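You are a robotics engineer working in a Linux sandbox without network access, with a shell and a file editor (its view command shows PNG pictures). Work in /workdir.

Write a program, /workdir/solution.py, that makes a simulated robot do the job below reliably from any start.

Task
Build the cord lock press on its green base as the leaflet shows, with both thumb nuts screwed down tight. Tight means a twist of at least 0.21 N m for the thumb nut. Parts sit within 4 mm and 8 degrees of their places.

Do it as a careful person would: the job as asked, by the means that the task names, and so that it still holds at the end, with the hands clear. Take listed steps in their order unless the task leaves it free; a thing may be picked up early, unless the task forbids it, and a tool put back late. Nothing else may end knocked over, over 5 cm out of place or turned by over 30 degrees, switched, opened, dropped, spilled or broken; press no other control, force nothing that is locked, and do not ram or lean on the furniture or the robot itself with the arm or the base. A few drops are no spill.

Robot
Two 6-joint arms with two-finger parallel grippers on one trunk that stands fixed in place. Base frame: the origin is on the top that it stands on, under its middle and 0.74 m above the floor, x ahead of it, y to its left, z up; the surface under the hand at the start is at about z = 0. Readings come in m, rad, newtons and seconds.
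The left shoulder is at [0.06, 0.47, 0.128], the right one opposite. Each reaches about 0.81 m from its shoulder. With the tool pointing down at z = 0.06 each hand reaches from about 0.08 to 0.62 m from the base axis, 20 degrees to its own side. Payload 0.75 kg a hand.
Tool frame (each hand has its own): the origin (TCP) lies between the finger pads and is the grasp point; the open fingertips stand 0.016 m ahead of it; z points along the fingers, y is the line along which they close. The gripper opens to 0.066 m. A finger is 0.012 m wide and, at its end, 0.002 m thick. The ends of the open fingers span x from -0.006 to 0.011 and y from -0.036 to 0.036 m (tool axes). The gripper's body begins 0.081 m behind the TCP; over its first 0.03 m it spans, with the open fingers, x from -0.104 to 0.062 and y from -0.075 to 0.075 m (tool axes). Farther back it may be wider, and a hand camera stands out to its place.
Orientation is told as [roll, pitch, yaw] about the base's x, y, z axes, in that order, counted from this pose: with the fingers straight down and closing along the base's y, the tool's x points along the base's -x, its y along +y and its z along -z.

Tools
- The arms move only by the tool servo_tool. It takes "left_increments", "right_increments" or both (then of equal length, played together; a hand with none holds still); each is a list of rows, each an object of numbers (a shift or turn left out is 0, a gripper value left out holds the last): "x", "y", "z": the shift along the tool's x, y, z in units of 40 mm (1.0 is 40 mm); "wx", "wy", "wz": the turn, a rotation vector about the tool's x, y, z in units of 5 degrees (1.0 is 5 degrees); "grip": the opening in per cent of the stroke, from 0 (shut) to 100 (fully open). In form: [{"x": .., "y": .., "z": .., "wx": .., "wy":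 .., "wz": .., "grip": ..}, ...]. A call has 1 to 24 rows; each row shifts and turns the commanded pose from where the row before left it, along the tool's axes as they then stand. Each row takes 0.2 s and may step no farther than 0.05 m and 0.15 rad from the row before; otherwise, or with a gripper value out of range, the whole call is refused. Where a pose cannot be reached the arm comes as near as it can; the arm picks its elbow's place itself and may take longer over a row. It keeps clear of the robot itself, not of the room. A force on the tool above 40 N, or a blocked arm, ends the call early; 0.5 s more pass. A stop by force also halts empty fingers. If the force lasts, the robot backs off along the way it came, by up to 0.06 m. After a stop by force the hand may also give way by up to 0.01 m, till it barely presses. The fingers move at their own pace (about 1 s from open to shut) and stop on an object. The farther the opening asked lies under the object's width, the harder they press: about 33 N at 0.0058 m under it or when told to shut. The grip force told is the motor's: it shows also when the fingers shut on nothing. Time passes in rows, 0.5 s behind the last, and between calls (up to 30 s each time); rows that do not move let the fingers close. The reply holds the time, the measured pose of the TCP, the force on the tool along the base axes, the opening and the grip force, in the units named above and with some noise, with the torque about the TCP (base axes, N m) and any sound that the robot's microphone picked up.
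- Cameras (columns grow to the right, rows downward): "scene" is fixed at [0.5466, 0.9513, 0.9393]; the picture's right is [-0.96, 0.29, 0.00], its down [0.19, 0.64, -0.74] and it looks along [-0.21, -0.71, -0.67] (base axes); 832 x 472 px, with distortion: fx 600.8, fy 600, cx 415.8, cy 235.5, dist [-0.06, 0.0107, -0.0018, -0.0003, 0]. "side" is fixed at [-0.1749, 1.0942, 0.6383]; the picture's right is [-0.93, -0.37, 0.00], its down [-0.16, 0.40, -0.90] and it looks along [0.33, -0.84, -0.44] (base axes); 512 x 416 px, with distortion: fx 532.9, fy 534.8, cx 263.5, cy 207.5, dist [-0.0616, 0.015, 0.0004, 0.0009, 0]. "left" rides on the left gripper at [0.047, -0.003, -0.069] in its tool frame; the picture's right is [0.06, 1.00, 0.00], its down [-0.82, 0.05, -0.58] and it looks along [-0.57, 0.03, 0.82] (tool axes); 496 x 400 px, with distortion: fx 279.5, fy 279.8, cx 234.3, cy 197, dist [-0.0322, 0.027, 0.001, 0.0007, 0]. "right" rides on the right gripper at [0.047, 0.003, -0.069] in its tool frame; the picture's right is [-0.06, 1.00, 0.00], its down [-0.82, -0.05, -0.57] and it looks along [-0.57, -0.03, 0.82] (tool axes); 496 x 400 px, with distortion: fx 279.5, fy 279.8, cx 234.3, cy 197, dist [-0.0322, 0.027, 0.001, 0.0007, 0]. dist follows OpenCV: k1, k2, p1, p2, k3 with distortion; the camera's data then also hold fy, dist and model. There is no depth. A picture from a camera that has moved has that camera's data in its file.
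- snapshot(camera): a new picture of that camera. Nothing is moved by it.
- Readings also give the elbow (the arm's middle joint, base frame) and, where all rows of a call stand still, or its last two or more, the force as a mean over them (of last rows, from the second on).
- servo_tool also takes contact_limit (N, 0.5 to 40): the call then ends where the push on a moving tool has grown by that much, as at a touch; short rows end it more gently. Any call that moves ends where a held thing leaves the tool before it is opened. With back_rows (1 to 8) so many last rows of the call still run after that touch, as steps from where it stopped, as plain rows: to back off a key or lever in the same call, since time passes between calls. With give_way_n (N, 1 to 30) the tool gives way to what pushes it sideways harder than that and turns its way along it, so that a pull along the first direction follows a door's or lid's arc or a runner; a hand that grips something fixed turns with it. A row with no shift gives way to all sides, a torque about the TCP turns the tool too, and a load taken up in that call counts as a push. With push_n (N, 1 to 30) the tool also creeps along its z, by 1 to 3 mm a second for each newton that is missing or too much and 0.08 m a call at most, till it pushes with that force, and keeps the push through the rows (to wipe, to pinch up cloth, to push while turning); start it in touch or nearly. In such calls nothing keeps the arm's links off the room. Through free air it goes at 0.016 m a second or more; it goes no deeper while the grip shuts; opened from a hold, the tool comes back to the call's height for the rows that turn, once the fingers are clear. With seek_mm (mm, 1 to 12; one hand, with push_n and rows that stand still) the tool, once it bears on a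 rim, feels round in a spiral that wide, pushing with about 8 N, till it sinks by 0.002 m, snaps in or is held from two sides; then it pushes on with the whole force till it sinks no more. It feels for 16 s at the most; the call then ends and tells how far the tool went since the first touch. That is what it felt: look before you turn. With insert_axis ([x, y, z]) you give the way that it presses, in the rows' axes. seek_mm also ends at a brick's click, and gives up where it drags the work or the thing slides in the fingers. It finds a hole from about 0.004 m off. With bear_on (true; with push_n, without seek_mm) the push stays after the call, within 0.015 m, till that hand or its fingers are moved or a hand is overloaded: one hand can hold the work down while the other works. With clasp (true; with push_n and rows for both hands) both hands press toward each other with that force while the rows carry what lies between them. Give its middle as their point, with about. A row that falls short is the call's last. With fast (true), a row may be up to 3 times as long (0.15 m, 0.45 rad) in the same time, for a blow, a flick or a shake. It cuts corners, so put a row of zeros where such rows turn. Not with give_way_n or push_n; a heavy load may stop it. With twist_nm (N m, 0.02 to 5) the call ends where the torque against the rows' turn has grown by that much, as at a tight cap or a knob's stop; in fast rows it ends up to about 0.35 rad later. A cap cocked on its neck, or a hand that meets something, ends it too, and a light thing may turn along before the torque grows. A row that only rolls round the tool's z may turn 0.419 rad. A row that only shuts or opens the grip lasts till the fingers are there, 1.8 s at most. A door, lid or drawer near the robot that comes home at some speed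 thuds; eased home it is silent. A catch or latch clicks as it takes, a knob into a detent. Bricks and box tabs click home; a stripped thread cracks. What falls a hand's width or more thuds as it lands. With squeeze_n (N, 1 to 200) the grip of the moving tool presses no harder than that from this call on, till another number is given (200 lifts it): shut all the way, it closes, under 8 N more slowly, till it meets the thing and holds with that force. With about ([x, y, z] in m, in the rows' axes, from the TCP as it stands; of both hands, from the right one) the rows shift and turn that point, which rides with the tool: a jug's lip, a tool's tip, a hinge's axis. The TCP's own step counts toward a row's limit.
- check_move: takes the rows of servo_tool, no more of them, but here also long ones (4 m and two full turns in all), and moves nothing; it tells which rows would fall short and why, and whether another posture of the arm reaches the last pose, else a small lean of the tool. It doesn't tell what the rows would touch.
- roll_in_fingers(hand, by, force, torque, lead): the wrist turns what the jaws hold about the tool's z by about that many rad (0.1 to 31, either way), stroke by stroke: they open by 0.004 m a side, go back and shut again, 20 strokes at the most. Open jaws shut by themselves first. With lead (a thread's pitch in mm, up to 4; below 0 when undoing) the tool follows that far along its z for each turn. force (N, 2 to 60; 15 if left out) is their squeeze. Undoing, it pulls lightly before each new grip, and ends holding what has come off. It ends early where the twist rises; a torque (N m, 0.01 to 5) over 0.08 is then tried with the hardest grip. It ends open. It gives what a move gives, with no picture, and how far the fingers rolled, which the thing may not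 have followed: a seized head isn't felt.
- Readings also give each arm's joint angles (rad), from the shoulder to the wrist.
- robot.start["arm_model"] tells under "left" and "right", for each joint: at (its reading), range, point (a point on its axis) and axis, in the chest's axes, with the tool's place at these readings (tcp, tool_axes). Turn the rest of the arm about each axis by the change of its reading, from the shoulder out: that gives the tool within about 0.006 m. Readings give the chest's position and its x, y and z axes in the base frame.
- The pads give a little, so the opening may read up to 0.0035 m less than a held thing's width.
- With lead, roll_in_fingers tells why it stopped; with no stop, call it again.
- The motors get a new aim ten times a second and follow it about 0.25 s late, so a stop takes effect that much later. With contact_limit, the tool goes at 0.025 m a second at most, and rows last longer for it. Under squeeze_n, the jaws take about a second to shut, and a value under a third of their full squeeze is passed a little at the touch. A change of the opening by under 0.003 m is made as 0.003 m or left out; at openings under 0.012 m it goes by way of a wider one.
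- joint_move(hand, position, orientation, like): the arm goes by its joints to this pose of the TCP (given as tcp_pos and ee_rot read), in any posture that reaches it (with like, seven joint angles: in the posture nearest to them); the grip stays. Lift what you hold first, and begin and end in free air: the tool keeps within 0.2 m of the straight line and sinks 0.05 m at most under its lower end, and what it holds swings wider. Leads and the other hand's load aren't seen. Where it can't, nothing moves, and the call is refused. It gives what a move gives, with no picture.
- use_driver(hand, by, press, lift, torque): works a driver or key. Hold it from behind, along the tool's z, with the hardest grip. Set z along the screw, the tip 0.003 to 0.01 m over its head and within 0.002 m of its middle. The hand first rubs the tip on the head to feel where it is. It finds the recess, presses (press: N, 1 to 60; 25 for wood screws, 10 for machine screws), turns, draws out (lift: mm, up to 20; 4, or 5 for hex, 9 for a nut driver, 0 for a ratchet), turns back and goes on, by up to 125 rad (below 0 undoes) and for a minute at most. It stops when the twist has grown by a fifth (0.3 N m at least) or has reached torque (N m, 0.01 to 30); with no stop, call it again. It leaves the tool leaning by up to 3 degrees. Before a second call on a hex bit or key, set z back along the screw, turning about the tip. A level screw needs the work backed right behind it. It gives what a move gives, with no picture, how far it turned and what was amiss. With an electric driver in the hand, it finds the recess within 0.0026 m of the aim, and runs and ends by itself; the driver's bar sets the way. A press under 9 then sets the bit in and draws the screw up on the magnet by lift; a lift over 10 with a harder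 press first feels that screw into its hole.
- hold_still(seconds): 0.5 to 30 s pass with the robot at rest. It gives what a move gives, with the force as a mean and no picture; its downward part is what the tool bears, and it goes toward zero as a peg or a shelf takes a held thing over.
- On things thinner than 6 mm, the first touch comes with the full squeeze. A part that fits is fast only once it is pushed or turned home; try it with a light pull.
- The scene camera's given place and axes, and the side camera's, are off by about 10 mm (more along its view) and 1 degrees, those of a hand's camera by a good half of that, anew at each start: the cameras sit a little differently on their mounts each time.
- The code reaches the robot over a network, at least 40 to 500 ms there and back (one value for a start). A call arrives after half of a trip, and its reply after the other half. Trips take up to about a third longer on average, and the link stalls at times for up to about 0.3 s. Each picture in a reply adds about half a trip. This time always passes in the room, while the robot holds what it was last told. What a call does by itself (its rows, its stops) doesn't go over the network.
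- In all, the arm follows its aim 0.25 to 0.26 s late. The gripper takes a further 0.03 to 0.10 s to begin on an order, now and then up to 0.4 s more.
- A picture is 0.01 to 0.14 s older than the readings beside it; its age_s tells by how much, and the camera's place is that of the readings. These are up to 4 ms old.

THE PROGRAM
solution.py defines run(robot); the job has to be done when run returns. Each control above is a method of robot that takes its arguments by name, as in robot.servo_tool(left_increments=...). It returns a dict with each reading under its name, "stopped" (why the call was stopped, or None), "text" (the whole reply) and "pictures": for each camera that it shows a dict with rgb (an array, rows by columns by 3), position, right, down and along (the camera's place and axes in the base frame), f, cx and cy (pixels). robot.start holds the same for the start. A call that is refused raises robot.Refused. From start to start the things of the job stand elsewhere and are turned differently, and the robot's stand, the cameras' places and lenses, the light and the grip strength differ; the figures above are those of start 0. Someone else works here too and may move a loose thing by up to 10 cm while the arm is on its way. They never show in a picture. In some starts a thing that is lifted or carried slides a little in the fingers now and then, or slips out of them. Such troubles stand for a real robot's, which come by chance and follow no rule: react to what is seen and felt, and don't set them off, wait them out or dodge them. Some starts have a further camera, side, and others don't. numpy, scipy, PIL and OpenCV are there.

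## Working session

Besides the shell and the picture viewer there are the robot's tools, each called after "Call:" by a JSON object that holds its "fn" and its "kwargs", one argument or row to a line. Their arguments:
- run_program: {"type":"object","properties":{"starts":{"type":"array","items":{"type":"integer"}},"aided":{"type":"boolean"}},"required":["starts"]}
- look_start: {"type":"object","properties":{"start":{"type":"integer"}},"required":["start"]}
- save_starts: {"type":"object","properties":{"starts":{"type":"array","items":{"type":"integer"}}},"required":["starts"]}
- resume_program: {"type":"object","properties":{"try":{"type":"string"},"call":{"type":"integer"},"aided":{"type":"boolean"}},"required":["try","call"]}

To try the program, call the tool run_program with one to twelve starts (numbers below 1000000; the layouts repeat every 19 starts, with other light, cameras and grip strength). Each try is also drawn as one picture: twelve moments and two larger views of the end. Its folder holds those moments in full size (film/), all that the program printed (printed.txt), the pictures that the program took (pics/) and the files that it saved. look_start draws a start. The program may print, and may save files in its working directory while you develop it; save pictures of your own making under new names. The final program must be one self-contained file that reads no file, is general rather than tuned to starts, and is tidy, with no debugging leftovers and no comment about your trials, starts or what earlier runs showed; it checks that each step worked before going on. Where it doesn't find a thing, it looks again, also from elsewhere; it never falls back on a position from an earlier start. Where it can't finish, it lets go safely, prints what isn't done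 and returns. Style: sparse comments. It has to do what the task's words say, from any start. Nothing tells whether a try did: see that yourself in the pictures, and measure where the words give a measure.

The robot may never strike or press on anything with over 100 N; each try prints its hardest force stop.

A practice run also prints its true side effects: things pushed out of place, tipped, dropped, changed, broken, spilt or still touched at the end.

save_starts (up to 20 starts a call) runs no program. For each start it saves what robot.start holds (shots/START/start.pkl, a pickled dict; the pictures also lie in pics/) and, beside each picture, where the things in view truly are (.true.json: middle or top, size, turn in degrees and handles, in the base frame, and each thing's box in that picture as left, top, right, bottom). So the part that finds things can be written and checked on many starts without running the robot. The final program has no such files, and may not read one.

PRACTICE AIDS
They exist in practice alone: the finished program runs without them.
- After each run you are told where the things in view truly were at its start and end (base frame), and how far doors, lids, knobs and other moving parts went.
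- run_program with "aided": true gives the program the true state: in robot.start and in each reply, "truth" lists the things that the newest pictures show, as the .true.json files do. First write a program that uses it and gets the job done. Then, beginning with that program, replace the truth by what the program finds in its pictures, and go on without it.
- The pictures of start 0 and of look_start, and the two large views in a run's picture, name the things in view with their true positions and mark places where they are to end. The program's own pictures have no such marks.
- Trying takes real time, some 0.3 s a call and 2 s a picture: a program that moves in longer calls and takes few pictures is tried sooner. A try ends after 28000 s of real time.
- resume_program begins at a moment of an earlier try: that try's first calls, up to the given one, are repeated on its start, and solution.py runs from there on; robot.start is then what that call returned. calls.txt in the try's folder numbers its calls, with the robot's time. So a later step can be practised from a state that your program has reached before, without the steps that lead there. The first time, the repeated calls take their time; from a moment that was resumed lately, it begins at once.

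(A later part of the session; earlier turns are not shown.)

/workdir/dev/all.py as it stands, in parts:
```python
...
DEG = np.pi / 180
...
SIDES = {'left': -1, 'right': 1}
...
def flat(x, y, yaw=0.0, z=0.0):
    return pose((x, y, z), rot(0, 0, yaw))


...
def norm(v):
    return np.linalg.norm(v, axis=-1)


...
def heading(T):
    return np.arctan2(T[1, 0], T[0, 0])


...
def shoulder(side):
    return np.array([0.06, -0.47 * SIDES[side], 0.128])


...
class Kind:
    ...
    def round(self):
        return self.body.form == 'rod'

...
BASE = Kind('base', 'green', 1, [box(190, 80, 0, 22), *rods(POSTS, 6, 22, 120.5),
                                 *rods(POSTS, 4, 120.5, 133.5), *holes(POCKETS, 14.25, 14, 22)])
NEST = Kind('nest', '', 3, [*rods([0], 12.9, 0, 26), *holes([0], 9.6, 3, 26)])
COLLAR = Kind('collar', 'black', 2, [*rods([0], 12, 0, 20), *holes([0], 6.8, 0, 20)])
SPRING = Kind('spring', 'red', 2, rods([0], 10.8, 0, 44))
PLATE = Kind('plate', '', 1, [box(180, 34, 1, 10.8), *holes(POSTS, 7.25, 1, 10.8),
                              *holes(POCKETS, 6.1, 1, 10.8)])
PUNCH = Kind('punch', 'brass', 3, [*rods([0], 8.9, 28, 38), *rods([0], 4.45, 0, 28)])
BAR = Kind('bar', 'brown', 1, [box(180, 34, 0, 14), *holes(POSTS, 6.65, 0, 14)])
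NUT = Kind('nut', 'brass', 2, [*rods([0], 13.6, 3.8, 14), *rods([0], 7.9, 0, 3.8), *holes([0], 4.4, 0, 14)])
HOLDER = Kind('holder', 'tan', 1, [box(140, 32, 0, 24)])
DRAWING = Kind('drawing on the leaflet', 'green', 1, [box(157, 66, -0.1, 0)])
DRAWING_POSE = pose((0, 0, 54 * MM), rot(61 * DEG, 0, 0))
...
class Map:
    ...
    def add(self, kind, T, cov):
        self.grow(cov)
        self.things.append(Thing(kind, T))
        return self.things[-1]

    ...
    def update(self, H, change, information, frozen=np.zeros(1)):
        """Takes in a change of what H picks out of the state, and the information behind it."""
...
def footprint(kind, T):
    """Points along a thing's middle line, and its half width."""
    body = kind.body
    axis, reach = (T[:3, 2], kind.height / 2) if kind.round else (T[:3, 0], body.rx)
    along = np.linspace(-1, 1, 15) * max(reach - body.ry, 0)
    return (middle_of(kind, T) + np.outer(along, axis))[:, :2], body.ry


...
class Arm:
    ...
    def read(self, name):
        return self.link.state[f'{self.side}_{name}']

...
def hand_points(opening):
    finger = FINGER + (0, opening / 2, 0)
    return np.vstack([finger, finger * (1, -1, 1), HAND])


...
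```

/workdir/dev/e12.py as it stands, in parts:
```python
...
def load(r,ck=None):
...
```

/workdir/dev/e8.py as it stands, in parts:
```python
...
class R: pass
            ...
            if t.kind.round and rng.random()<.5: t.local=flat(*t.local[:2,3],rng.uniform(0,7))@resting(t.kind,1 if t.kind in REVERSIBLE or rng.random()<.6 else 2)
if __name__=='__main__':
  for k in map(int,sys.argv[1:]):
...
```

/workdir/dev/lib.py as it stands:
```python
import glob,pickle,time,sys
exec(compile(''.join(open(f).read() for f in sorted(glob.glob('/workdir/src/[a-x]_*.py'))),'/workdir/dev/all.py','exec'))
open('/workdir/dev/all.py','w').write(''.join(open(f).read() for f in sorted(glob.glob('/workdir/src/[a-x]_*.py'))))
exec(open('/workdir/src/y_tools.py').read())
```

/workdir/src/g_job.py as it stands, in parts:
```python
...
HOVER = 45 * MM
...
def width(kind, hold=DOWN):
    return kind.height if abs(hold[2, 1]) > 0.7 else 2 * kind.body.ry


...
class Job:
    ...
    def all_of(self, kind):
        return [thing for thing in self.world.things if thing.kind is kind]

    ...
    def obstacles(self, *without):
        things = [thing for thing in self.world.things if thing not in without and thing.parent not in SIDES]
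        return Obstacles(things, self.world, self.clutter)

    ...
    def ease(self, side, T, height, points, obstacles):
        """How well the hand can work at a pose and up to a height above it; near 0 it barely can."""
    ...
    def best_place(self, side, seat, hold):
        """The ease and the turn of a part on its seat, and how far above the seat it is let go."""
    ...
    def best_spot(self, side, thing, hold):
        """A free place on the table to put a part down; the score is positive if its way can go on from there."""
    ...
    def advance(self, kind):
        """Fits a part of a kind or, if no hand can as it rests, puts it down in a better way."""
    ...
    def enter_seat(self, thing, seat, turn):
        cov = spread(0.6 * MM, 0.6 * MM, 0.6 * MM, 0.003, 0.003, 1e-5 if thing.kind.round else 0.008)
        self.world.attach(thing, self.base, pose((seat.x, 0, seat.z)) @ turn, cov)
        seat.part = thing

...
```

```bash
cd /workdir/dev; python - <<'E'
import re,numpy as np,collections
L=open('lay.txt').read().split('== ')[1:]
d=collections.defaultdict(list); gaps=[]
for b in L:
    pts=[]
    for l in b.splitlines()[1:]:
        n=l.split('[')[0].strip(); c=eval('['+l.split('[')[1].split(']')[0]+']'); yaw=float(l.split(']')[2].split()[0]); d[n].append((c[0],c[1],yaw))
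        if n in('press nest','brass punch','stop collar','return spring','thumb nut'): pts.append(c[:2])
    p=np.array(pts); D=np.linalg.norm(p[:,None]-p,axis=2)+np.eye(len(p)); gaps.append(D.min())
for n,v in d.items():
    v=np.array(v); print(n,len(v),v.min(0),v.max(0))
print(np.round(gaps,3)); print(d['press base']); print(d['punch plate'])
E
cat ../src/d_find.py
```

```text
brass punch 57 [ 7.8e-02 -4.3e-01 -1.8e+02] [5.94e-01 1.00e-01 1.76e+02]
palm bar 19 [   0.312   -0.372 -100.   ] [5.00e-01 7.90e-02 1.02e+02]
press base 19 [   0.14   -0.17 -106.  ] [3.55e-01 3.20e-02 1.76e+02]
press nest 57 [ 8.70e-02 -2.44e-01 -1.78e+02] [  0.492   0.338 178.   ]
punch holder 15 [  0.154  -0.32  -17.   ] [ 0.31  -0.107  0.   ]
punch plate 19 [ 9.60e-02 -3.09e-01 -1.74e+02] [3.34e-01 1.65e-01 1.79e+02]
return spring 38 [ 1.37e-01 -3.25e-01 -1.73e+02] [  0.507   0.31  170.   ]
stop collar 38 [ 7.30e-02 -1.90e-01 -1.75e+02] [  0.502   0.305 174.   ]
thumb nut 38 [ 9.10e-02 -4.23e-01 -1.73e+02] [ 5.06e-01 -5.20e-02  1.66e+02]
large housing 3 [  0.27    0.235 -82.   ] [  0.27    0.285 -82.   ]
large plunger 1 [  0.44    0.427 -90.   ] [  0.44    0.427 -90.   ]
[0.076 0.054 0.053 0.049 0.052 0.064 0.069 0.053 0.061 0.055 0.061 0.055
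 0.059 0.046 0.051 0.049 0.041 0.051 0.06 ]
[(0.314, 0.015, 82.0), (0.331, -0.028, -98.0), (0.322, -0.037, -106.0), (0.334, -0.073, -86.0), (0.14, -0.04, -93.0), (0.243, -0.006, 176.0), (0.346, -0.038, -86.0), (0.345, -0.079, -101.0), (0.332, -0.018, -88.0), (0.31, -0.026, 86.0), (0.148, -0.133, -79.0), (0.355, -0.107, -100.0), (0.34, 0.024, -95.0), (0.347, -0.124, -87.0), (0.299, -0.127, -90.0), (0.348, 0.001, -94.0), (0.331, 0.032, -97.0), (0.289, -0.071, -91.0), (0.3, -0.17, -90.0)]
[(0.151, 0.105, 179.0), (0.234, 0.002, -89.0), (0.135, -0.226, 105.0), (0.096, 0.026, 94.0), (0.329, 0.101, -81.0), (0.174, -0.188, 81.0), (0.189, -0.006, 15.0), (0.246, 0.042, 89.0), (0.23, -0.022, -88.0), (0.102, 0.018, 78.0), (0.334, 0.106, 102.0), (0.161, -0.088, -174.0), (0.156, 0.159, -142.0), (0.165, -0.071, -5.0), (0.124, -0.089, 2.0), (0.238, -0.309, 130.0), (0.158, 0.165, 38.0), (0.201, -0.076, -91.0), (0.127, -0.187, 117.0)]
# ---------------------------------------------------------------- finding things

CELL = 1.5 * MM
GRID_ORIGIN, GRID_SHAPE = np.array([-0.03, -0.6]), (496, 768)


def from_above(view, image, level):
    """An image laid out on the plane z = level, and how well the view shows each cell."""
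    cells = np.stack(np.mgrid[3.5:GRID_SHAPE[0]:8, 3.5:GRID_SHAPE[1]:8], -1)
    points = np.dstack([GRID_ORIGIN + cells * CELL, np.full(cells.shape[:2], level)])
    seen = apply(inv(view.camera), points)
    steep = np.clip((view.camera[2, 3] - level) / norm(seen) - 0.45, 0, 1)
    coarse = np.dstack([view.pixels(seen), steep / norm(seen) ** 2 * (seen[..., 2] > 0.05)])
    fine = cv2.resize(coarse.astype(np.float32), GRID_SHAPE[::-1])
    return sample(image, fine[..., :2]), sample(view.free, fine[..., :2]) * fine[..., 2]


def balanced(inside, outside):
    return (inside / inside.sum() - outside / outside.sum()).astype(np.float32)


def kernel_axes(reach, yaw=0.0):
    x, y = np.mgrid[-int(reach / CELL):int(reach / CELL) + 1, -int(reach / CELL):int(reach / CELL) + 1] * CELL
    return x * np.cos(yaw) + y * np.sin(yaw), y * np.cos(yaw) - x * np.sin(yaw)


def evidence(view, kind, fallen):
    """How much each cell looks like a kind (of long kinds: like a piece of it) in one view."""
    body, r = kind.body, np.hypot(*kernel_axes(0.03))
    if kind is DRAWING:
        return from_above(view, view.mask('green') + view.mask('brown'), DRAWING_POSE[2, 3])
    level = 14 * MM if fallen else 0.4 * body.low + 0.6 * body.high if kind.colour else body.high
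    image, weight = from_above(view, view.mask(kind.colour) if kind.colour else view.light, level)

    def contrast(inside, outside):
        return cv2.filter2D(image, -1, balanced(inside, outside))

    if kind.colour and not kind.round:
        return image, weight
    if kind.colour:
        response = contrast(r < 0.85 * body.rx, r > body.rx + 9 * MM)
    elif fallen:
        small, large = (cv2.morphologyEx(image, cv2.MORPH_OPEN, disc(d / CELL)) for d in (0.012, 0.042))
        response = np.clip((small - np.maximum(large, -0.05)) / 0.3, 0, 1)
    else:
        bore = kind.shape[-1].rx
        response = contrast((r > bore + MM / 2) & (r < bore + 3 * MM), (r > bore / 2) & (r < bore - MM / 2))
        if kind is NEST:
            wall = contrast((r > bore) & (r < body.rx), (r > body.rx + MM) & (r < body.rx + 5 * MM))
            response = np.minimum(response, 2 * wall)
        response = np.clip(response / 0.35, 0, 1)
    return response, cv2.erode(weight, np.ones((13, 13), np.uint8))


def overview(layers):
    total, weights = 0.0, 0.5
    for image, weight in layers:
        total, weights = total + image * weight, weights + weight
    return total / weights


def cell_of(place):
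    return tuple(((place - GRID_ORIGIN) / CELL).round().astype(int).tolist())


def uncovered(things, margin):
    """Which cells lie farther than a margin from the things on the table, and before the leaflet."""
    bare = np.ones(GRID_SHAPE, np.float32)
    for thing in things:
        if thing.kind is DRAWING:
            corners = apply(thing.local @ inv(DRAWING_POSE), [(-1, 0, 0), (0.1, 0, 0), (0.1, 1, 0), (-1, 1, 0)])
            cv2.fillConvexPoly(bare, np.array([cell_of(corner[:2])[::-1] for corner in corners]), 0)
        elif thing.parent is None:
            spine, radius = footprint(thing.kind, thing.local)
            for place in spine:
                cv2.circle(bare, cell_of(place)[::-1], int((radius + margin) / CELL), 0, -1)
    return bare


def lures(views, kind, parts):
    """Where something on the table looks like a kind, standing or fallen, but is none of the parts."""
    bare = uncovered(parts, 15 * MM)
    scores = (overview(evidence(view, kind, fallen) for view in views) * bare for fallen in (False, True))
    return [cv2.dilate(np.maximum(score, 0), np.ones((7, 7), np.uint8)).astype(np.float16) for score in scores]


def hints(views, kind, most, known=(), fallen=False, lure=0.0):
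    """Poses beside the known things at which a kind may stand, the likeliest first."""
    score = overview(evidence(view, kind, fallen) for view in views) - lure
    score = blur(score * uncovered(known, 2 * MM), 2.0 if fallen else 0.1)
    yaws, body = np.zeros(GRID_SHAPE), kind.body
    if not kind.round:
        layer, score = score, np.full(GRID_SHAPE, -1.0)
        for yaw in np.arange(-180, 0, 2 if kind is PLATE else 5) * DEG:
            x, y = np.abs(kernel_axes(body.rx + 0.02, yaw))
            if kind is PLATE:
                inside = np.any([np.hypot(x - s.x, y) < 2.5 * MM for s in kind.shape[1:]], 0)
            else:
                inside = (x < body.rx) & (y < body.ry)
            around = (x < body.rx + 0.015) & (y < body.ry + 0.015) & ~inside
            response = cv2.filter2D(layer, -1, balanced(inside, around))
            yaws[response > score] = yaw
            score = np.maximum(score, response)
    found = []
    for _ in range(most):
        cell = np.unravel_index(score.argmax(), GRID_SHAPE)
        if score[cell] < 0.12:
            break
        T = flat(*(GRID_ORIGIN + np.array(cell) * CELL), yaws[cell])
        found.append(T @ DRAWING_POSE if kind is DRAWING else T)
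        cv2.circle(score, (int(cell[1]), int(cell[0])), int((body.ry + 0.01) / CELL), -1, -1)
    return found


def guess_cov(kind, T, shift):
    if kind is DRAWING:
        return level_cov(kind, T, 2 * shift, 2 * MM) + spread(0, 0, 0, 0.01, 0, 0)
    return level_cov(kind, T, shift)


def best_views(views, point, count):
    def shows(view):
        seen = apply(inv(view.camera), [point])
        return seen[0, 2] > 0.03 and sample(view.free, view.pixels(seen))[0] == 1

    return sorted(filter(shows, views), key=lambda v: norm(v.camera[:3, 3] - point - (0, 0, 0.1)))[:count]


def rate(world, views, thing):
    """How well the best placed views agree with the map on a thing, and how much edge that explains."""
    top = apply(world.where(thing), (0, 0, thing.kind.body.high))
    matches = [m for m in (world.match(thing, view) for view in best_views(views, top, 6)) if m]
    scores = sorted(m.score for m in matches)
    if not scores:
        return 0.0, 0.0
    return np.mean(scores[len(scores) // 3:]), np.mean([m.support for m in matches])


def try_guess(world, views, kind, T, shift):
    """Fits a thing to the views without changing the map; gives its support, rating and pose."""
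    thing = world.add(kind, T, guess_cov(kind, T, shift))
    for view in best_views(views, middle_of(kind, T), 5):
        world.measure(thing, view, alone=True)
    score, support = rate(world, views, thing)
    world.forget(thing)
    return support, score, thing.local


def locate_base(world, views, base):
    """Sets the base, with what it carries, where the views show it; false if they do not."""
    before, rated = base.local, []
    for T in [before] + hints(views, BASE, 2):
        T = T if T[:3, 0] @ before[:3, 0] > 0 else T @ flat(0, 0, np.pi)
        world.attach(base, None, T, guess_cov(BASE, T, 8 * MM))
        rated.append((rate(world, views, base)[0], T))
    debug('base', [round(r[0], 2) for r in rated])
    score, T = best(rated)
    world.attach(base, None, T if score > 0.55 else before, guess_cov(BASE, T, 8 * MM))
    return score > 0.55


def footprint(kind, T):
    """Points along a thing's middle line, and its half width."""
    body = kind.body
    axis, reach = (T[:3, 2], kind.height / 2) if kind.round else (T[:3, 0], body.rx)
    along = np.linspace(-1, 1, 15) * max(reach - body.ry, 0)
    return (middle_of(kind, T) + np.outer(along, axis))[:, :2], body.ry


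def overlap(kind, T, other, B):
    (a, ra), (b, rb) = footprint(kind, T), footprint(other, B)
    return norm(a[:, None] - b).min() < 0.65 * (ra + rb)


def best_guess(world, views, kind, place, fallen):
    """The rating and pose of a kind near a place; if it may have fallen, in whichever way it rests."""
    ways = [np.eye(4)]
    if fallen:
        yaws = np.arange(0, 180 if kind in REVERSIBLE else 360, 20) * DEG
        ways += [flat(0, 0, yaw) @ resting(kind, LYING) for yaw in yaws]
        ways += [resting(kind, INVERTED)] * (kind not in REVERSIBLE)
    options = [try_guess(world, views, kind, place @ way, (4 if fallen else 2.5) * MM) for way in ways]
    debug('rated', kind, place, options)
    top = max(score for _, score, _ in options)
    return best(option for option in options if option[1] > top - 0.15)[1:]


def lacking(world, kind):
    return kind.count - sum(thing.kind is kind for thing in world.things)


def candidates(world, views, scenery, fallen):
    """Ratings and poses of what may be the things that the map lacks, the best first."""
    rated = []
    for kind in (kind for kind in PARTS + (HOLDER, DRAWING) if lacking(world, kind)):
        lure, tried, toppled = scenery.get(kind, (0.0, 0.0)), [], fallen and kind.round
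        places = hints(views, kind, 8, world.things, True, lure[1]) if toppled else []
        for T in places + hints(views, kind, 2 * kind.count + 2, world.things, False, lure[0]):
            if all(norm(T[:2, 3] - place) > 8 * MM for place in tried):
                tried.append(T[:2, 3])
                suspicion = 0.2 * min(2 * float(lure[1][cell_of(T[:2, 3])]), 1) if kind in scenery else 0
                score, T = best_guess(world, views, kind, T, toppled)
                rated.append((score - suspicion, suspicion, T, kind))
    return sorted(rated, key=lambda r: -r[0])


def convincing(kind, score):
    return score > (0.5 if kind is SPRING else 0.62)


def find_clutter(world, views):
    """Places where something dark or coloured stands that is none of the known things."""
    odd = overview(from_above(view, view.mask('not table'), 12 * MM) for view in views)
    cells = np.argwhere(blur(odd, 1.5)[::4, ::4] > 0.7) * 4
    places = GRID_ORIGIN + cells * CELL
    for thing in world.things:
        spine, radius = footprint(thing.kind, thing.local)
        places = places[norm(places[:, None] - spine).min(1) > 1.4 * radius + 6 * MM]
    return places
```

```bash
cd /workdir/dev; cat > e30.py <<'E'
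from e8 import *
def spine(kind,T): return footprint(kind,T)
def rand(k):
    rng=np.random.default_rng(k); R.start=pickle.load(open('/workdir/shots/0/start.pkl','rb'))
    while True:
        job=Job(R); U=rng.uniform
        def put(kind,gen,gapmin=.022):
            for _ in range(300):
                T=flat(*gen()); a,ra=spine(kind,T)
                if norm(a).min()<.06+ra or a[:,0].max()+ra>.52: continue
                if min(norm(a-shoulder(s)[:2]).min() for s in SIDES)<.16: continue
                if min(norm(T[:2,3]-shoulder(s)[:2]) for s in SIDES)>.60: continue
                if all(norm(a[:,None]-spine(t.kind,t.local)[0]).min()>ra+spine(t.kind,t.local)[1]+gapmin for t in job.world.things): return job.world.add(kind,T,np.eye(6))
            raise KeyError
        try:
            job.base=put(BASE,lambda:(U(.28,.36),U(-.17,.04),(90+U(-16,16))*DEG) if rng.random()<.6 else (U(.14,.33),U(-.15,.05),U(0,7)))
            put(HOLDER,lambda:(U(.2,.31),U(-.32,-.11),0))
            put(BAR,lambda:(U(.4,.5),U(-.18,.08),(90+U(-15,15))*DEG) if rng.random()<.6 else (U(.15,.45),U(-.38,.1),U(0,7)))
            put(PLATE,lambda:(U(.09,.34),U(-.3,.17),U(0,7)))
            for kind,lo,hi in((NEST,-.24,.34),(PUNCH,-.43,.1),(COLLAR,-.19,.3),(SPRING,-.3,.31),(NUT,-.42,-.05)):
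                for _ in range(kind.count): put(kind,lambda:(U(.075,.51),U(lo,hi),0))
        except KeyError: continue
        job.world.add(DRAWING,flat(.55,-.18,-np.pi/2)@DRAWING_POSE,np.eye(6))
        return job
def plan(job,k):
    t0=time.time(); out=[]; st={}; low=[9]
    def pick(side,thing,turn,hold): st.update(hold=hold,sc=job.ease(side,thing.local@turn@hold,HOVER,hand_points(width(thing.kind,hold)+.014),job.obstacles(thing)),at=thing.local[:2,3].round(3),kind=thing.kind.name)
    def place(side,thing,seat):
        sc,turn,drop=job.best_place(side,seat,st['hold'])[:3]; job.enter_seat(thing,seat,turn)
    def put_down(side,thing):
        sc,*spot=job.best_spot(side,thing,st['hold']); out.append(f"[{st['kind']} {st['sc']:.2f}]" if spot else 'NOSPOT'); thing.local=spot[0]
    job.pick,job.place,job.put_down=pick,place,put_down
    for _ in range(42):
        e=[s for s in job.seats if not s.part]
        if not e: break
        try: job.advance(e[0].kind)
        except Exception as x: out.append('FAIL '+repr(x)+str([t.local[:2,3].round(3) for t in job.all_of(e[0].kind) if t.parent is None])); break
    else: out.append('LOOP')
    print(k,job.base.local[:2,3].round(2),round(heading(job.base.local)/DEG),*out[-8:],'%.0fs'%(time.time()-t0),flush=True)
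if __name__=='__main__':
    for k in map(int,sys.argv[1:]): plan(rand(k),k)
E
export OMP_NUM_THREADS=1; (timeout 560 python e30.py $(seq 0 29) > /tmp/a.txt 2>&1 &) ; timeout 560 python e30.py $(seq 30 59) > /tmp/b.txt 2>&1; sleep 10; cat /tmp/a.txt /tmp/b.txt | grep "FAIL\|LOOP\|NOSPOT\| 0\.[012].\]\|Error" | cut -c1-220; cat /tmp/a.txt /tmp/b.txt | wc -l
```

```text
4 [0.24 0.05] 32 [nut 1.09] 21s
7 [0.31 0.01] 90 [nut 1.09] 18s
10 [0.18 0.02] 60 [nut 1.09] 22s
13 [0.3  0.01] 105 [nut 1.09] 17s
33 [0.33 0.02] 82 [nut 1.09] 17s
35 [0.32 0.03] 104 [nut 1.09] 23s
36 [0.31 0.02] 87 [nut 1.08] 19s
40 [0.27 0.04] 24 [nut 1.08] 20s
42 [0.22 0.02] -80 [nut 1.09] 19s
56 [0.14 0.05] -69 [nut 1.08] 24s
57 [0.23 0.02] 136 12s
57
```

```bash
cd /workdir; cat > dev/e31.py <<'E'
import pickle,glob,numpy as np
for f in sorted(glob.glob('/workdir/runs/0[12]*/rec.pkl')):
    try: d=pickle.load(open(f,'rb'))
    except Exception: continue
    g=None
    for n,(name,kw,r) in enumerate(d['log'],1):
        if name!='servo_tool': continue
        s='left' if 'left_increments' in kw else 'right'; rows=kw[s+'_increments']; p=np.array(r[s+'_tcp_pos'])
        if rows[0].get('grip')==0 and r[s+'_width']>.008: g=(n,r['clock'],p,r[s+'_width'])
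        if r['stopped'] and 'left the tool' in r['stopped'] and g and g[2][2]<.1:
            print(f[-21:-8],n,'calls',n-g[0],'dt %.1f'%(r['clock']-g[1]),'moved',((p-g[2])*1e3).round(),'w %.0f'%(g[3]*1e3))
E
python dev/e31.py; ls runs | wc -l
```

```text
ns/016_start6 680 calls 4 dt 5.9 moved [ 1.  4. 96.] w 34
s/017_start12 516 calls 2 dt 3.2 moved [-1. -1. 19.] w 27
s/017_start14 412 calls 4 dt 7.5 moved [-11. 105. 137.] w 16
s/017_start15 496 calls 4 dt 6.5 moved [15.  8. 69.] w 17
s/021_start31 627 calls 2 dt 4.0 moved [ 1. -0. 44.] w 26
s/023_start41 726 calls 1 dt 2.1 moved [ 1. -1. 21.] w 27
s/023_start43 502 calls 1 dt 2.1 moved [ 0. -1. 21.] w 16
s/023_start44 402 calls 6 dt 19.2 moved [106.  -3. 145.] w 34
s/023_start46 375 calls 1 dt 2.2 moved [-0.  0. 19.] w 34
s/023_start46 512 calls 1 dt 2.3 moved [ 0.  1. 22.] w 17
75
```

```bash
cd /workdir; cat dev/x6.py; cat src/b_vision.py
```

```text
MAXT=9
def run(robot):
    job=dev_job(robot); rng=np.random.default_rng(int(abs(robot.start['left_tcp_pos'][0]+robot.start['right_tcp_pos'][1])*1e6))
    try:
        job.survey(); debug('checkpoint',job)
        kinds=list(rng.permutation([NEST,COLLAR,SPRING,PUNCH,NUT]))[:4]
        for k in kinds:
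            thing=rng.choice(job.all_of(k)); hold=grasp(k)
            sc,side,turn=best((s,side,h) for side in SIDES for s,h in [job.best_pick(side,k,thing.local,hold,job.obstacles(thing))])
            if sc<.3: continue
            try:
                job.pick(side,thing,turn,hold); arm=job.arms[side]
                T=job.tool(side); h=rng.uniform(0,.06); a=rng.uniform(0,7); tl=rng.choice([0,.3,.5,.7])
                A=up(h)@T@pose(axes=rot(0,-tl,0)); B=pose((.04*np.cos(a),.04*np.sin(a),.01))@A
                if joint_room(inverse(side,A))<0 or joint_room(inverse(side,B))<0: A=T; B=up(.03)@T
                job.travel(side,A); arm.move([job.world.joints(side,B)],width(k)+.02,pace=.4); say('DROP',k.name,A[:3,3],tl)
            except Trouble as e: say('TROUBLE',e)
            job.world.forget(thing)
        debug('checkpoint',job)
        job.persist(job.build,20); job.persist(job.withdraw,3)
    except Exception: say(traceback.format_exc())
    say('END',sum(bool(s.part) for s in job.seats),[s.tight for s in job.seats[-2:]],'troubles',len(TROUBLES),'t=%.0f real=%.0f cpu=%.0f'%(job.link.state['clock'],time.time()-T0,time.process_time()))
    TAP[0].save()
# ---------------------------------------------------------------- the things

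@dataclass(frozen=True)
class Solid:
    form: str
    x: float
    rx: float
    ry: float
    low: float
    high: float


def box(length, width, low, high):
    return Solid('box', 0.0, length * MM / 2, width * MM / 2, low * MM, high * MM)


def rods(places, radius, low, high, form='rod'):
    return [Solid(form, x * MM, radius * MM, radius * MM, low * MM, high * MM) for x in places]


def holes(places, radius, low, high):
    return rods(places, radius, low, high, 'hole')


@dataclass(frozen=True, eq=False)
class Kind:
    """The first solid of a shape is the body that has the colour and is gripped."""
    name: str
    colour: str
    count: int
    shape: list

    @property
    def body(self):
        return self.shape[0]

    @property
    def round(self):
        return self.body.form == 'rod'

    @property
    def solids(self):
        return [s for s in self.shape if s.form != 'hole']

    @property
    def height(self):
        return max(s.high for s in self.shape)

    @property
    def size(self):
        return np.hypot(self.body.rx, self.height)


POSTS, POCKETS = (-72, 72), (-36, 0, 36)
BASE = Kind('base', 'green', 1, [box(190, 80, 0, 22), *rods(POSTS, 6, 22, 120.5),
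                                 *rods(POSTS, 4, 120.5, 133.5), *holes(POCKETS, 14.25, 14, 22)])
NEST = Kind('nest', '', 3, [*rods([0], 12.9, 0, 26), *holes([0], 9.6, 3, 26)])
COLLAR = Kind('collar', 'black', 2, [*rods([0], 12, 0, 20), *holes([0], 6.8, 0, 20)])
SPRING = Kind('spring', 'red', 2, rods([0], 10.8, 0, 44))
PLATE = Kind('plate', '', 1, [box(180, 34, 1, 10.8), *holes(POSTS, 7.25, 1, 10.8),
                              *holes(POCKETS, 6.1, 1, 10.8)])
PUNCH = Kind('punch', 'brass', 3, [*rods([0], 8.9, 28, 38), *rods([0], 4.45, 0, 28)])
BAR = Kind('bar', 'brown', 1, [box(180, 34, 0, 14), *holes(POSTS, 6.65, 0, 14)])
NUT = Kind('nut', 'brass', 2, [*rods([0], 13.6, 3.8, 14), *rods([0], 7.9, 0, 3.8), *holes([0], 4.4, 0, 14)])
HOLDER = Kind('holder', 'tan', 1, [box(140, 32, 0, 24)])
DRAWING = Kind('drawing on the leaflet', 'green', 1, [box(157, 66, -0.1, 0)])
DRAWING_POSE = pose((0, 0, 54 * MM), rot(61 * DEG, 0, 0))
PARTS = (BAR, PLATE, SPRING, NEST, COLLAR, PUNCH, NUT)
REVERSIBLE = (COLLAR, SPRING)
UPRIGHT, LYING, INVERTED = range(3)


def resting(kind, rest):
    """The pose of a part that rests on the table in one of the three ways."""
    if rest == UPRIGHT:
        return np.eye(4)
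    lean = np.pi if rest == INVERTED else (81 if kind is PUNCH else 90) * DEG
    lowest = min(z * np.cos(lean) - s.rx * np.sin(lean) for s in kind.solids for z in (s.low, s.high))
    return pose((-kind.height / 2 * np.sin(lean), 0, -lowest), rot(0, lean, 0))


def rest_of(T):
    return int(T[2, 2] < 0.7) + int(T[2, 2] < -0.7)


def middle_of(kind, T):
    return apply(T, (0, 0, kind.height / 2))


def outline(shape, eye):
    """Points along the edges of a shape, with the piece of edge that each stands for."""
    points, pieces = [], []

    def line(a, b, n):
        a, b = np.array(a), np.array(b)
        points.append(a + (b - a) * (np.arange(n)[:, None] + 0.5) / n)
        pieces.append(np.tile((b - a) / n, (n, 1)))

    for s in shape:
        if s.form == 'box':
            corners = [(s.rx, s.ry), (-s.rx, s.ry), (-s.rx, -s.ry), (s.rx, -s.ry)]
            for i, (a, b) in enumerate(zip(corners, corners[1:] + corners[:1])):
                line((*a, s.low), (*a, s.high), 3)
                for z in (s.low, s.high):
                    line((*a, z), (*b, z), 12 if i % 2 else 36)
            continue
        n = 32 if s.rx > 8 * MM else 20
        angle = (np.arange(n) + 0.5) * 2 * np.pi / n
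        cos, sin = s.rx * np.cos(angle), s.rx * np.sin(angle)
        for z in (s.low, s.high):
            points.append(np.c_[s.x + cos, sin, np.full(n, z)])
            pieces.append(np.c_[-sin, cos, np.zeros(n)] * 2 * np.pi / n)
        if s.form == 'rod':
            dx, dy = eye[0] - s.x, eye[1]
            half = np.arccos(s.rx / max(np.hypot(dx, dy), 1.01 * s.rx))
            for a in np.arctan2(dy, dx) + np.array([-half, half]):
                rim = (s.x + s.rx * np.cos(a), s.rx * np.sin(a))
                line((*rim, s.low), (*rim, s.high), int(4 + (s.high - s.low) / (5 * MM)))
    return np.vstack(points), np.vstack(pieces)


def hidden(shape, eye, points, skin=0.2 * MM):
    """Which points the shape, thinner by skin, hides from the eye."""
    ray = eye - points
    ray = np.where(np.abs(ray) < 1e-9, 1e-9, ray)

    def slab(axis, low, high):
        a, b = (low - points[:, axis]) / ray[:, axis], (high - points[:, axis]) / ray[:, axis]
        return np.minimum(a, b), np.maximum(a, b)

    def tube(x, radius):
        o, d = points[:, :2] - (x, 0), ray[:, :2]
        a, b = (d * d).sum(1), (o * d).sum(1)
        square = b * b - a * ((o * o).sum(1) - radius ** 2)
        root = np.sqrt(np.maximum(square, 0))
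        return np.where(square > 0, (-b - root) / a, 9), np.where(square > 0, (root - b) / a, -9)

    def span(s, by):
        if s.form == 'box':
            parts = [slab(0, by - s.rx, s.rx - by), slab(1, by - s.ry, s.ry - by)]
        else:
            parts = [tube(s.x, s.rx - by)]
        enter, leave = zip(*parts, slab(2, s.low + by, s.high - by))
        return np.maximum(np.max(enter, 0), 0), np.minimum(np.min(leave, 0), 1)

    bores = [span(s, -abs(skin)) for s in shape if s.form == 'hole']
    result = np.zeros(len(points), bool)
    for s in shape:
        if s.form != 'hole':
            enter, leave = span(s, skin)
            hit = leave > enter
            for a, b in bores:
                hit &= (a > enter) | (b < leave)
            result |= hit
    return result


# ---------------------------------------------------------------- pictures

FINGER_HULLS = MM * np.array([
    [(-6, 0, 17), (6, 0, 17), (6, 3, 17), (26, 0, -47), (24, 22, -45), (-12, 0, -30),
     (-12, 20, -50), (20, 0, -60)],
    [(x, y, z) for x, z in ((24, -45), (31, -54), (20, -62), (-5, -55)) for y in (0, 45)]])


def nominal_mount(side):
    s = SIDES[side]
    return pose((0.047, 0.0028 * s, -0.0688), square_up(
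        [(-0.06 * s, 0.9982, 0), (-0.8168, -0.049 * s, -0.5748), (-0.5738, -0.0344 * s, 0.8183)]))


def sample(image, uv):
    grid = uv.astype(np.float32).reshape(len(uv), -1, 2)
    values = cv2.remap(image, grid[..., 0], grid[..., 1], cv2.INTER_LINEAR,
                       borderMode=cv2.BORDER_REPLICATE)
    return values.reshape(uv.shape[:-1] + image.shape[2:])


def blur(image, sigma):
    return cv2.GaussianBlur(image.astype(np.float32), (0, 0), sigma)


def disc(diameter):
    return cv2.getStructuringElement(cv2.MORPH_ELLIPSE, (int(diameter) | 1,) * 2)


class View:
    """A hand camera's picture and what can be read from it."""

    def __init__(self, side, picture, joints, opening):
        self.side, self.joints, self.opening, self.rgb = side, joints, opening, picture['rgb']
        self.size = np.array(self.rgb.shape[1::-1])
        self.focal = np.array([picture['f'], picture.get('fy', picture['f'])])
        self.centre = np.array([picture['cx'], picture['cy']])
        self.dist = picture.get('dist', np.zeros(5))
        self.camera = forward(side, joints) @ nominal_mount(side)
        self.free = np.ones(self.rgb.shape[:2], np.float32)

    def pixels(self, points):
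        xy = np.clip(points[..., :2] / np.maximum(points[..., 2:], 1e-4), -1.6, 1.6)
        x, y, r = xy[..., 0], xy[..., 1], (xy ** 2).sum(-1)
        k1, k2, p1, p2, k3 = self.dist
        g = 1 + r * (k1 + r * (k2 + r * k3))
        bent = np.stack([x * g + 2 * p1 * x * y + p2 * (r + 2 * x * x),
                         y * g + 2 * p2 * x * y + p1 * (r + 2 * y * y)], -1)
        return bent * self.focal + self.centre

    def motion(self, T, points):
        """Pixels of points that ride on pose T, and how a small change of T moves them."""
        seen = apply(T, points)
        uv = self.pixels(seen)
        shift = np.stack([self.pixels(seen + 1e-5 * axis) - uv for axis in T[:3, :3].T], -1) / 1e-5
        return uv, np.concatenate([shift, np.cross(points[:, None], shift)], -1)

    def block_fingers(self, mount):
        self.free[:] = 1
        for sign in (-1, 1):
            for hull in FINGER_HULLS:
                p = apply(inv(mount), (hull + (0, self.opening / 2, 0)) * (1, sign, 1))
                uv = p[:, :2] / np.maximum(p[:, 2:], 3 * MM) * self.focal + self.centre
                cv2.fillConvexPoly(self.free, cv2.convexHull(uv.astype(np.int32)), 0)
        self.free[[0, -1]] = self.free[:, [0, -1]] = 0
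        self.free = cv2.erode(self.free, np.ones((5, 5), np.uint8))

    @cached_property
    def layers(self):
        """Lightness and colour masks, from log ratios to the table's grey."""
        log = np.log(blur(self.rgb, 0.8) + 4)
        tones = np.stack([log[..., 0] - log[..., 1], log[..., 1] - log[..., 2], log.mean(2)])
        grey = (np.abs(tones[0] - 0.05) < 0.2) & (np.abs(tones[1] - 0.03) < 0.2) & (tones[2] > 4.1)
        red, yellow, light = tones - np.median(tones[:, grey] if grey.any() else tones[:, 0], 1)[:, None, None]
        masks = {
            'green': (red < -0.15) & (yellow > 0.05),
            'red': (red > 0.5) & (yellow < 0.25),
            'brass': (yellow > 0.42 - 0.5 * np.clip(light, 0, 0.4)) & (red > -0.12) & (red < 0.35 + 0.35 * yellow),
            'brown': (red > 0.25) & (red < 0.7) & (yellow > 0.1) & (yellow < 0.5),
            'tan': (red > 0.1) & (red < 0.4) & (yellow > 0.2) & (yellow < 0.6),
            'black': (light < -0.8) & (np.abs(red) < 0.3) & (np.abs(yellow) < 0.3),
            'not table': (light < -0.7) | (np.abs(red) > 0.2) | (np.abs(yellow) > 0.2)}
        return light.astype(np.float16), {name: np.packbits(mask) for name, mask in masks.items()}

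    @property
    def light(self):
        return self.layers[0].astype(np.float32)

    @lru_cache(12)
    def mask(self, colour):
        return blur(np.unpackbits(self.layers[1][colour], count=self.free.size).reshape(self.free.shape), 0.8)

    @lru_cache(7)
    def linear(self):
        return cv2.LUT(self.rgb, np.linspace(0, 1, 256, dtype=np.float32) ** 2.2)

    @lru_cache(7)
    def edges(self):
        """The products of the picture's gradients: uu, uv and vv."""
        smooth = np.log(blur(self.rgb, 1.0) + 30)
        du, dv = (cv2.Sobel(smooth, cv2.CV_32F, *order, scale=1 / 8) for order in ((1, 0), (0, 1)))
        tensor = blur(np.stack([(du * du).sum(2), (du * dv).sum(2), (dv * dv).sum(2)], -1), 0.7)
        return tensor / (tensor[..., :1] + tensor[..., 2:] + 0.035 ** 2)


def search(image, uv, normals, reach):
    """Offset along each normal to the likeliest edge, and its strength in grey levels."""
    along = np.arange(-reach - 1.5, reach + 1.6, 0.5)
    across = normals[:, None, ::-1] * (-1, 1) * np.array([-1.2, 0, 1.2])[:, None]
    profile = sample(image, uv[:, None, None] + along[:, None, None] * normals[:, None, None]
                     + across[:, None]).mean(2)
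    slope = norm(profile[:, 3:-1] + profile[:, 4:] - profile[:, 1:-3] - profile[:, :-4])
    slope *= 39 / (profile.mean((1, 2))[:, None] + 1e-3) ** 0.55
    along, middle = along[3:-3], slope[:, 1:-1]
    peaks = (middle >= slope[:, :-2]) & (middle > slope[:, 2:])
    merit = peaks * np.sqrt(middle) * np.exp(-(along / reach) ** 2)
    rows, best = np.arange(len(uv)), merit.argmax(1)
    a, b, c = (slope[rows, best + i] for i in range(3))
    offset = along[best] + np.clip(0.25 * (a - c) / np.minimum(a - 2 * b + c, -1e-6), -0.5, 0.5)
    return offset, b * peaks.any(1)


def narrow(cov, score, rounds=4):
    """The change that scores best: draws from a prior, then again and again around the best draws."""
    n = len(cov)
    root = np.linalg.cholesky(cov + 1e-12 * np.eye(n))
    mean, scatter = np.zeros(n), np.eye(n)
    noise = np.vstack([mean, np.random.default_rng(0).normal(size=(1500, n))])
    for _ in range(rounds):
        draws = mean + noise @ scatter.T
        top = draws[np.argsort(0.012 * (draws ** 2).sum(1) - score(draws @ root.T))[:5 * n]]
        mean, apart = top[:3].mean(0), top - top[0]
        scatter = np.linalg.cholesky(0.6 * apart.T @ apart / len(top) + 1e-4 * np.eye(n))
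    return root @ top[0]


@dataclass
class Match:
    """A correction to a pose, what the picture tells about it, and how well things agree."""
    change: np.ndarray
    information: np.ndarray
    edge_score: float
    colour_score: float
    length: float

    @property
    def score(self):
        return self.edge_score * min(1, 0.5 + self.colour_score)

    @property
    def support(self):
        return self.length * (3 * self.edge_score - 2)


class Fit:
    """Fits a kind's model to one view, from pose T in the camera frame with covariance cov."""

    def __init__(self, view, kind, T, cov, blockers=()):
        self.view, self.kind, self.T, self.cov, self.blockers = view, kind, T, cov, blockers

    def clear(self, T, points):
        seen = apply(T, points)
        ok = (seen[:, 2] > 0.02) & (sample(self.view.free, self.view.pixels(seen)) > 0.9)
        for kind, B in self.blockers:
            back = inv(B)
            ok &= ~hidden(kind.shape, back[:3, 3], apply(back, seen), -0.5 * MM)
        return ok

    def contour(self, T):
        """Visible edge points with their normals in the picture and the pixels they span."""
        eye = inv(T)[:3, 3]
        points, pieces = outline(self.kind.shape, eye)
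        if self.kind is SPRING:
            side = unit(np.cross(pieces, points - eye)) * MM
            a, b = (hidden(self.kind.shape, eye, eye + 3 * (points + s - eye), 0) for s in (side, -side))
            ok = a != b
        else:
            ok = ~hidden(self.kind.shape, eye, points)
        ok &= self.clear(T, points)
        points, pieces = points[ok], pieces[ok]
        run = (self.view.pixels(apply(T, points + 0.01 * pieces)) - self.view.pixels(apply(T, points))) * 100
        return points, unit(run)[:, ::-1] * (-1, 1), norm(run)

    def halo(self, T):
        """Points within and around the body's silhouette, weighted to tell its colour from the rest."""
        body = self.kind.body
        points = outline([body], inv(T)[:3, 3])[0]
        uv = self.view.pixels(apply(T, points)).astype(np.float32)
        loop = cv2.convexHull(uv, returnPoints=False)[:, 0]
        loop = np.r_[loop, loop[0]]
        way = np.r_[0, np.cumsum(norm(np.diff(uv[loop], axis=0)))]
        rim = np.stack([np.interp(np.linspace(0, way[-1], 32, endpoint=False), way, c)
                        for c in points[loop].T], 1)
        middle = np.array([0, 0, (body.low + body.high) / 2])
        scales = np.repeat([0.6, 0.87, 1.15, 1.45], len(rim))
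        points = middle + scales[:, None] * (np.tile(rim, (4, 1)) - middle)
        ok = self.clear(T, points)
        inside, outside = ok & (scales < 1), ok & (scales > 1)
        weights = inside / max(inside.sum(), 8) - outside / max(outside.sum(), 8)
        return points[ok], weights[ok]

    def colours(self, T):
        """The colour's mask; for a spring, with the gaps between its coils filled."""
        mask = self.view.mask(self.kind.colour)
        if self.kind is not SPRING:
            return mask
        size = np.clip(9 * MM * self.view.focal[0] / max(T[2, 3], 0.05), 3, 31)
        return blur(cv2.morphologyEx((mask > 0.35).astype(np.uint8), cv2.MORPH_CLOSE, disc(size)), 1.0)

    def scorer(self):
        """A function that rates many changes of the pose at once, by edges and colour."""
        view = self.view
        points, normals, spans = self.contour(self.T)
        thin = slice(None, None, len(points) // 90 + 1)
        nu, nv = normals[thin].T
        edge_weights = np.c_[nu * nu, 2 * nu * nv, nv * nv] * (spans[thin] / spans[thin].sum())[:, None]
        terms = [] if self.kind is SPRING else [(view.edges(), points[thin], edge_weights)]
        if self.kind.colour:
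            halo, halo_weights = self.halo(self.T)
            terms.append((self.colours(self.T)[..., None] - 0.5, halo, halo_weights[:, None]))
        terms = [(image * view.free[..., None], *view.motion(self.T, points), weights)
                 for image, points, weights in terms if len(points)]

        def score(changes):
            return sum(np.tensordot(sample(image, uv + np.tensordot(changes, moves, (1, 2))), weights)
                       for image, uv, moves, weights in terms)

        return score

    def run(self):
        view, change = self.view, np.zeros(6)
        points, normals, spans = self.contour(self.T)
        if len(points) < 8 or spans.sum() < 20:
            return None
        moves = view.motion(self.T, points)[1]
        if np.einsum('nij,jk,nik->n', moves, self.cov, moves).mean() > 1.3 ** 2:
            change = narrow(self.cov, self.scorer())
        mask = self.colours(self.T) if self.kind.colour else None
        image = mask[..., None] if self.kind is SPRING else view.linear()
        for reach in (3.5, 2.5, 2.0):
            T = self.T @ step(change)
            points, normals, spans = self.contour(T)
            if len(points) < 8:
                return None
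            uv, moves = view.motion(T, points)
            offsets, strength = search(image, uv, normals, reach)
            slopes = np.einsum('ni,nij->nj', normals, moves)
            shares = np.minimum(spans / 5, 1)
            trust = shares * np.clip(strength / 8 - 0.25, 0, 1) * min(1, 50 / shares.sum())
            sigma = (0.3 if self.kind is not SPRING else 0.6) * reach
            wanted = offsets + slopes @ change
            for _ in range(3):
                misses = wanted - slopes @ change
                weighted = slopes.T * trust / (sigma ** 2 + misses ** 2)
                information = weighted @ slopes
                change = self.cov @ np.linalg.solve(np.eye(6) + information @ self.cov, weighted @ wanted)
        agrees = (np.abs(wanted - slopes @ change) < 1.7 * sigma) & (strength > 3.5)
        colour_score = 1.0
        if self.kind.colour:
            halo, halo_weights = self.halo(T)
            colour_score -= halo_weights[halo_weights > 0].sum()
            if len(halo):
                colour_score += sample(mask, view.pixels(apply(T, halo))) @ halo_weights
        return Match(change, information, agrees @ spans / spans.sum(), colour_score, spans.sum())


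def finger_lines(opening):
    """Points and directions along the fingers' edges, in the tool frame."""
    lines = MM * np.array([[(-3.2, 0, 14.5), (-10.6, 0, -29.5)], [(-1.8, 0, 16.5), (2.6, 0, 16.5)],
                           [(8.3, 1.4, 14.5), (17.4, 19.6, -29.5)]]) + (0, opening / 2 + 0.7 * MM, 0)
    points, runs = [], []
    for sign in (-1, 1):
        for (a, b), n in zip(lines * (1, sign, 1), (24, 6, 24)):
            points.append(a + (b - a) * np.linspace(0, 1, n)[:, None])
            runs.append(np.tile(unit(b - a), (n, 1)))
    return np.vstack(points), np.vstack(runs)


def finger_corners(views):
    """The fingers' foremost corners: what stays dark in most pictures taken wide open."""
    light = np.percentile([view.light for view in views], 65, axis=0)
    dark = cv2.morphologyEx((light < -0.5).astype(np.uint8), cv2.MORPH_OPEN, np.ones((3, 3), np.uint8))
    _, labels, stats, _ = cv2.connectedComponentsWithStats(dark)
    uv = np.argwhere((dark > 0) & (stats[labels, cv2.CC_STAT_AREA] > 3000))[:, ::-1]
    halves = [uv[sign * (uv[:, 0] - views[0].centre[0]) > 0] for sign in (-1, 1)]
    return np.array([half[np.argmin(sign * half[:, 0] + 1.5 * half[:, 1])]
                     for sign, half in zip((-1, 1), halves)])


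def fit_fingers(views, mount):
    """The camera's place on its hand, from where its pictures show the fingers."""
    prior = np.diag(np.array([4 * MM, 4 * MM, 8 * MM, 0.008, 0.008, 0.008]) ** -2.0)
    wide = [view for view in views if view.opening > 0.06]
    corners, change = finger_corners(wide), np.zeros(6)
    tips = np.array([(7 * MM, sign * (wide[0].opening / 2 + MM), 16.5 * MM) for sign in (-1, 1)])
    for _ in range(4):
        T = inv(mount @ step(change))
        uv, moves = wide[0].motion(T, tips)
        slopes = -moves.reshape(4, 6) @ adjoint(inv(T))
        change = np.linalg.solve(prior + slopes.T @ slopes, slopes.T @ ((corners - uv).ravel() + slopes @ change))
    for reach in (12, 8, 5, 3, 2, 2):
        slopes, wanted = [], []
        T = inv(mount @ step(change))
        for view in views:
            points, runs = finger_lines(view.opening)
            uv, moves = view.motion(T, points)
            normals = unit(view.pixels(apply(T, points + runs * 1e-4)) - uv)[:, ::-1] * (-1, 1)
            offsets, strength = search(view.linear(), uv, normals, reach)
            ok = (strength > 12) & (uv > 5).all(1) & (uv < view.size - 5).all(1)
            slopes.append(-np.einsum('ni,nij->nj', normals, moves)[ok] @ adjoint(inv(T)))
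            wanted.append(offsets[ok] + slopes[-1] @ change)
        slopes, wanted = np.vstack(slopes), np.concatenate(wanted)
        for _ in range(4):
            weighted = slopes.T * 0.1 / ((reach / 4) ** 2 + (wanted - slopes @ change) ** 2)
            change = np.linalg.solve(prior + weighted @ slopes, weighted @ wanted)
    debug('fingers', len(wanted), np.percentile(np.abs(wanted - slopes @ change), [50, 90]))
    return mount @ step(change)
```

```bash
cd /workdir; cat dev/e27.py | head -40; cat dev/rec.py; cat src/y_tools.py | head -40; df -h /workdir | tail -1
```

```text
from ck import *
import re,collections
R=collections.defaultdict(list)
for r in sorted(glob.glob('/workdir/runs/02[01]_*')):
    r=r.split('/')[-1]
    if r=='020_start23': continue
    V,_=load_views(f'/workdir/runs/{r}/rec.pkl'); V={v.n:v for v in V}
    class R0: start={}
    for line in open(f'/workdir/runs/{r}/log.txt'):
        m=re.match(r'\[(\d+)\] SEATED (\w+)',line)
        if not m or not os.path.exists(f'/workdir/runs/{r}/ck/{m[1]}.pkl'): continue
        job=thaw(pickle.load(open(f'/workdir/runs/{r}/ck/{m[1]}.pkl','rb')),None); w=job.world; v=V[int(m[1])]; v.block_fingers(w.mount[v.side]); w.aim(v)
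        P=w.tool(v.side,v.joints)[:2,3]; th=min((s.part for s in job.seats if s.part and s.kind.name==m[2]),key=lambda t:norm(w.where(t)[:2,3]-P))
        w.loosen(th,spread(0,0,1.5*MM,.01,.01,0)); mt=w.match(th,v)
        R[m[2]].append((mt.edge_score,mt.colour_score,mt.length,r[4:]+':'+m[1]) if mt else (9,9,0,r))
for k,v in R.items():
    print(k,len(v),'edge low',[('%.2f/%.2f'%x[:2],x[3]) for x in sorted(v)[:4]],'\n   col low',[('%.2f/%.2f'%x[:2],x[3]) for x in sorted(v,key=lambda x:x[1])[:4]],'hidden',sum(x[0]==9 for x in v))
class Tap:
    def __init__(s,robot):
        s.robot=robot; s.start=robot.start; s.Refused=robot.Refused; s.shots=[]; s.state=robot.start; s.n=0; s.log=[]
        s.truth=robot.start.get('truth')
    def __getattr__(s,name):
        def f(**kw):
            r=getattr(s.robot,name)(**kw); s.n+=1
            if r.get('truth'): s.truth=r['truth']
            if 'clock' in r: s.state=r
            s.log.append((name,kw,{k:v for k,v in r.items() if k not in('pictures',)}))
            if name=='snapshot':
                c=kw['camera']; s.shots.append(dict(cam=c,n=s.n,pic=dict(r['pictures'][c],rgb=cv2.imencode('.png',r['pictures'][c]['rgb'])[1]),width=s.state.get(c+'_width'),truth=r.get('truth')))
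            return r
        return f
    def save(s): pickle.dump(dict(shots=s.shots,start={k:v for k,v in s.start.items() if k!='pictures'},log=s.log),open('rec.pkl','wb'))
import pickle, time
np.set_printoptions(precision=2,suppress=True,linewidth=190)
NAMES={'press base':BASE,'press nest':NEST,'stop collar':COLLAR,'return spring':SPRING,'punch plate':PLATE,'brass punch':PUNCH,'palm bar':BAR,'thumb nut':NUT,'punch holder':HOLDER}
def overlay(view,items,scale=2,gamma=.8):
    a=cv2.resize((255*(view.rgb[:,:,::-1]/255.)**gamma).astype(np.uint8),None,fx=scale,fy=scale,interpolation=cv2.INTER_CUBIC)
    for uv,col in items:
        for p in uv:
            if np.all(np.abs(p)<3000): cv2.circle(a,tuple(np.round(((p+.5)*scale-.5)*16).astype(int)),10,col,-1,cv2.LINE_AA,4)
    return a
def show(m,view,scale=2):
    items=[]
    for t in m.things:
        if t.parent in set(SIDES)-{view.side}: continue
        T=m.in_view(t,view); p=Fit(view,t.kind,T,None,m.blockers(t,view)).contour(T)[0]
        items.append((view.pixels(apply(T,p)),(0,255,255) if t.parent is None else (255,255,0)))
    return overlay(view,items,scale)
def mont(ims,cols,out):
    h=max(i.shape[0] for i in ims); w=max(i.shape[1] for i in ims)
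    M=np.zeros(((len(ims)+cols-1)//cols*h,cols*w,3),np.uint8)
    for k,i in enumerate(ims): M[k//cols*h:k//cols*h+i.shape[0],k%cols*w:k%cols*w+i.shape[1]]=i
    cv2.imwrite(out,M)
def load_views(path):
    d=pickle.load(open(path,'rb')); V=[]; state=d['start']; shots=iter(d['shots']); objs={}
    class L: pass
    for name,kw,r in d['log']:
        if 'clock' in r: state=r
        if name=='snapshot':
            s=next(shots); L.state=state
            if s['pic']['rgb'].ndim<3: s['pic']['rgb']=cv2.imdecode(s['pic']['rgb'],1)
            if s['cam'] in SIDES: a=Arm(L,s['cam']); V.append(View(s['cam'],s['pic'],a.joints,a.opening)); V[-1].n=s['n']; V[-1].truth=s['truth']
            for t in s['truth'] or []: objs.setdefault((t['name'],*np.round(t['centre'],2)),t)
    return V,list(objs.values())
DBG=[]
def debug(*a): DBG.append(a)
/dev/vda        252G  7.1G   75G   9% /
```

```bash
cd /workdir; ls runs | tail -3; grep -n "np.sign(plate\|5 \* (clear\|(0, 60)" src/g_job.py
```

```text
023_start45
023_start46
023_start47
338:            return 5 * (clear + 10 * MM) - 0.01 * failures
351:            return self.world.where(plate) @ pose((seat.x * np.sign(plate.local[0, 0]), 0, -17.2 * MM))
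496:        shifts = [(x, y * sign) for x, y in ((-30, 50), (-30, 90), (0, 60)) for sign in (1, -1)]
```

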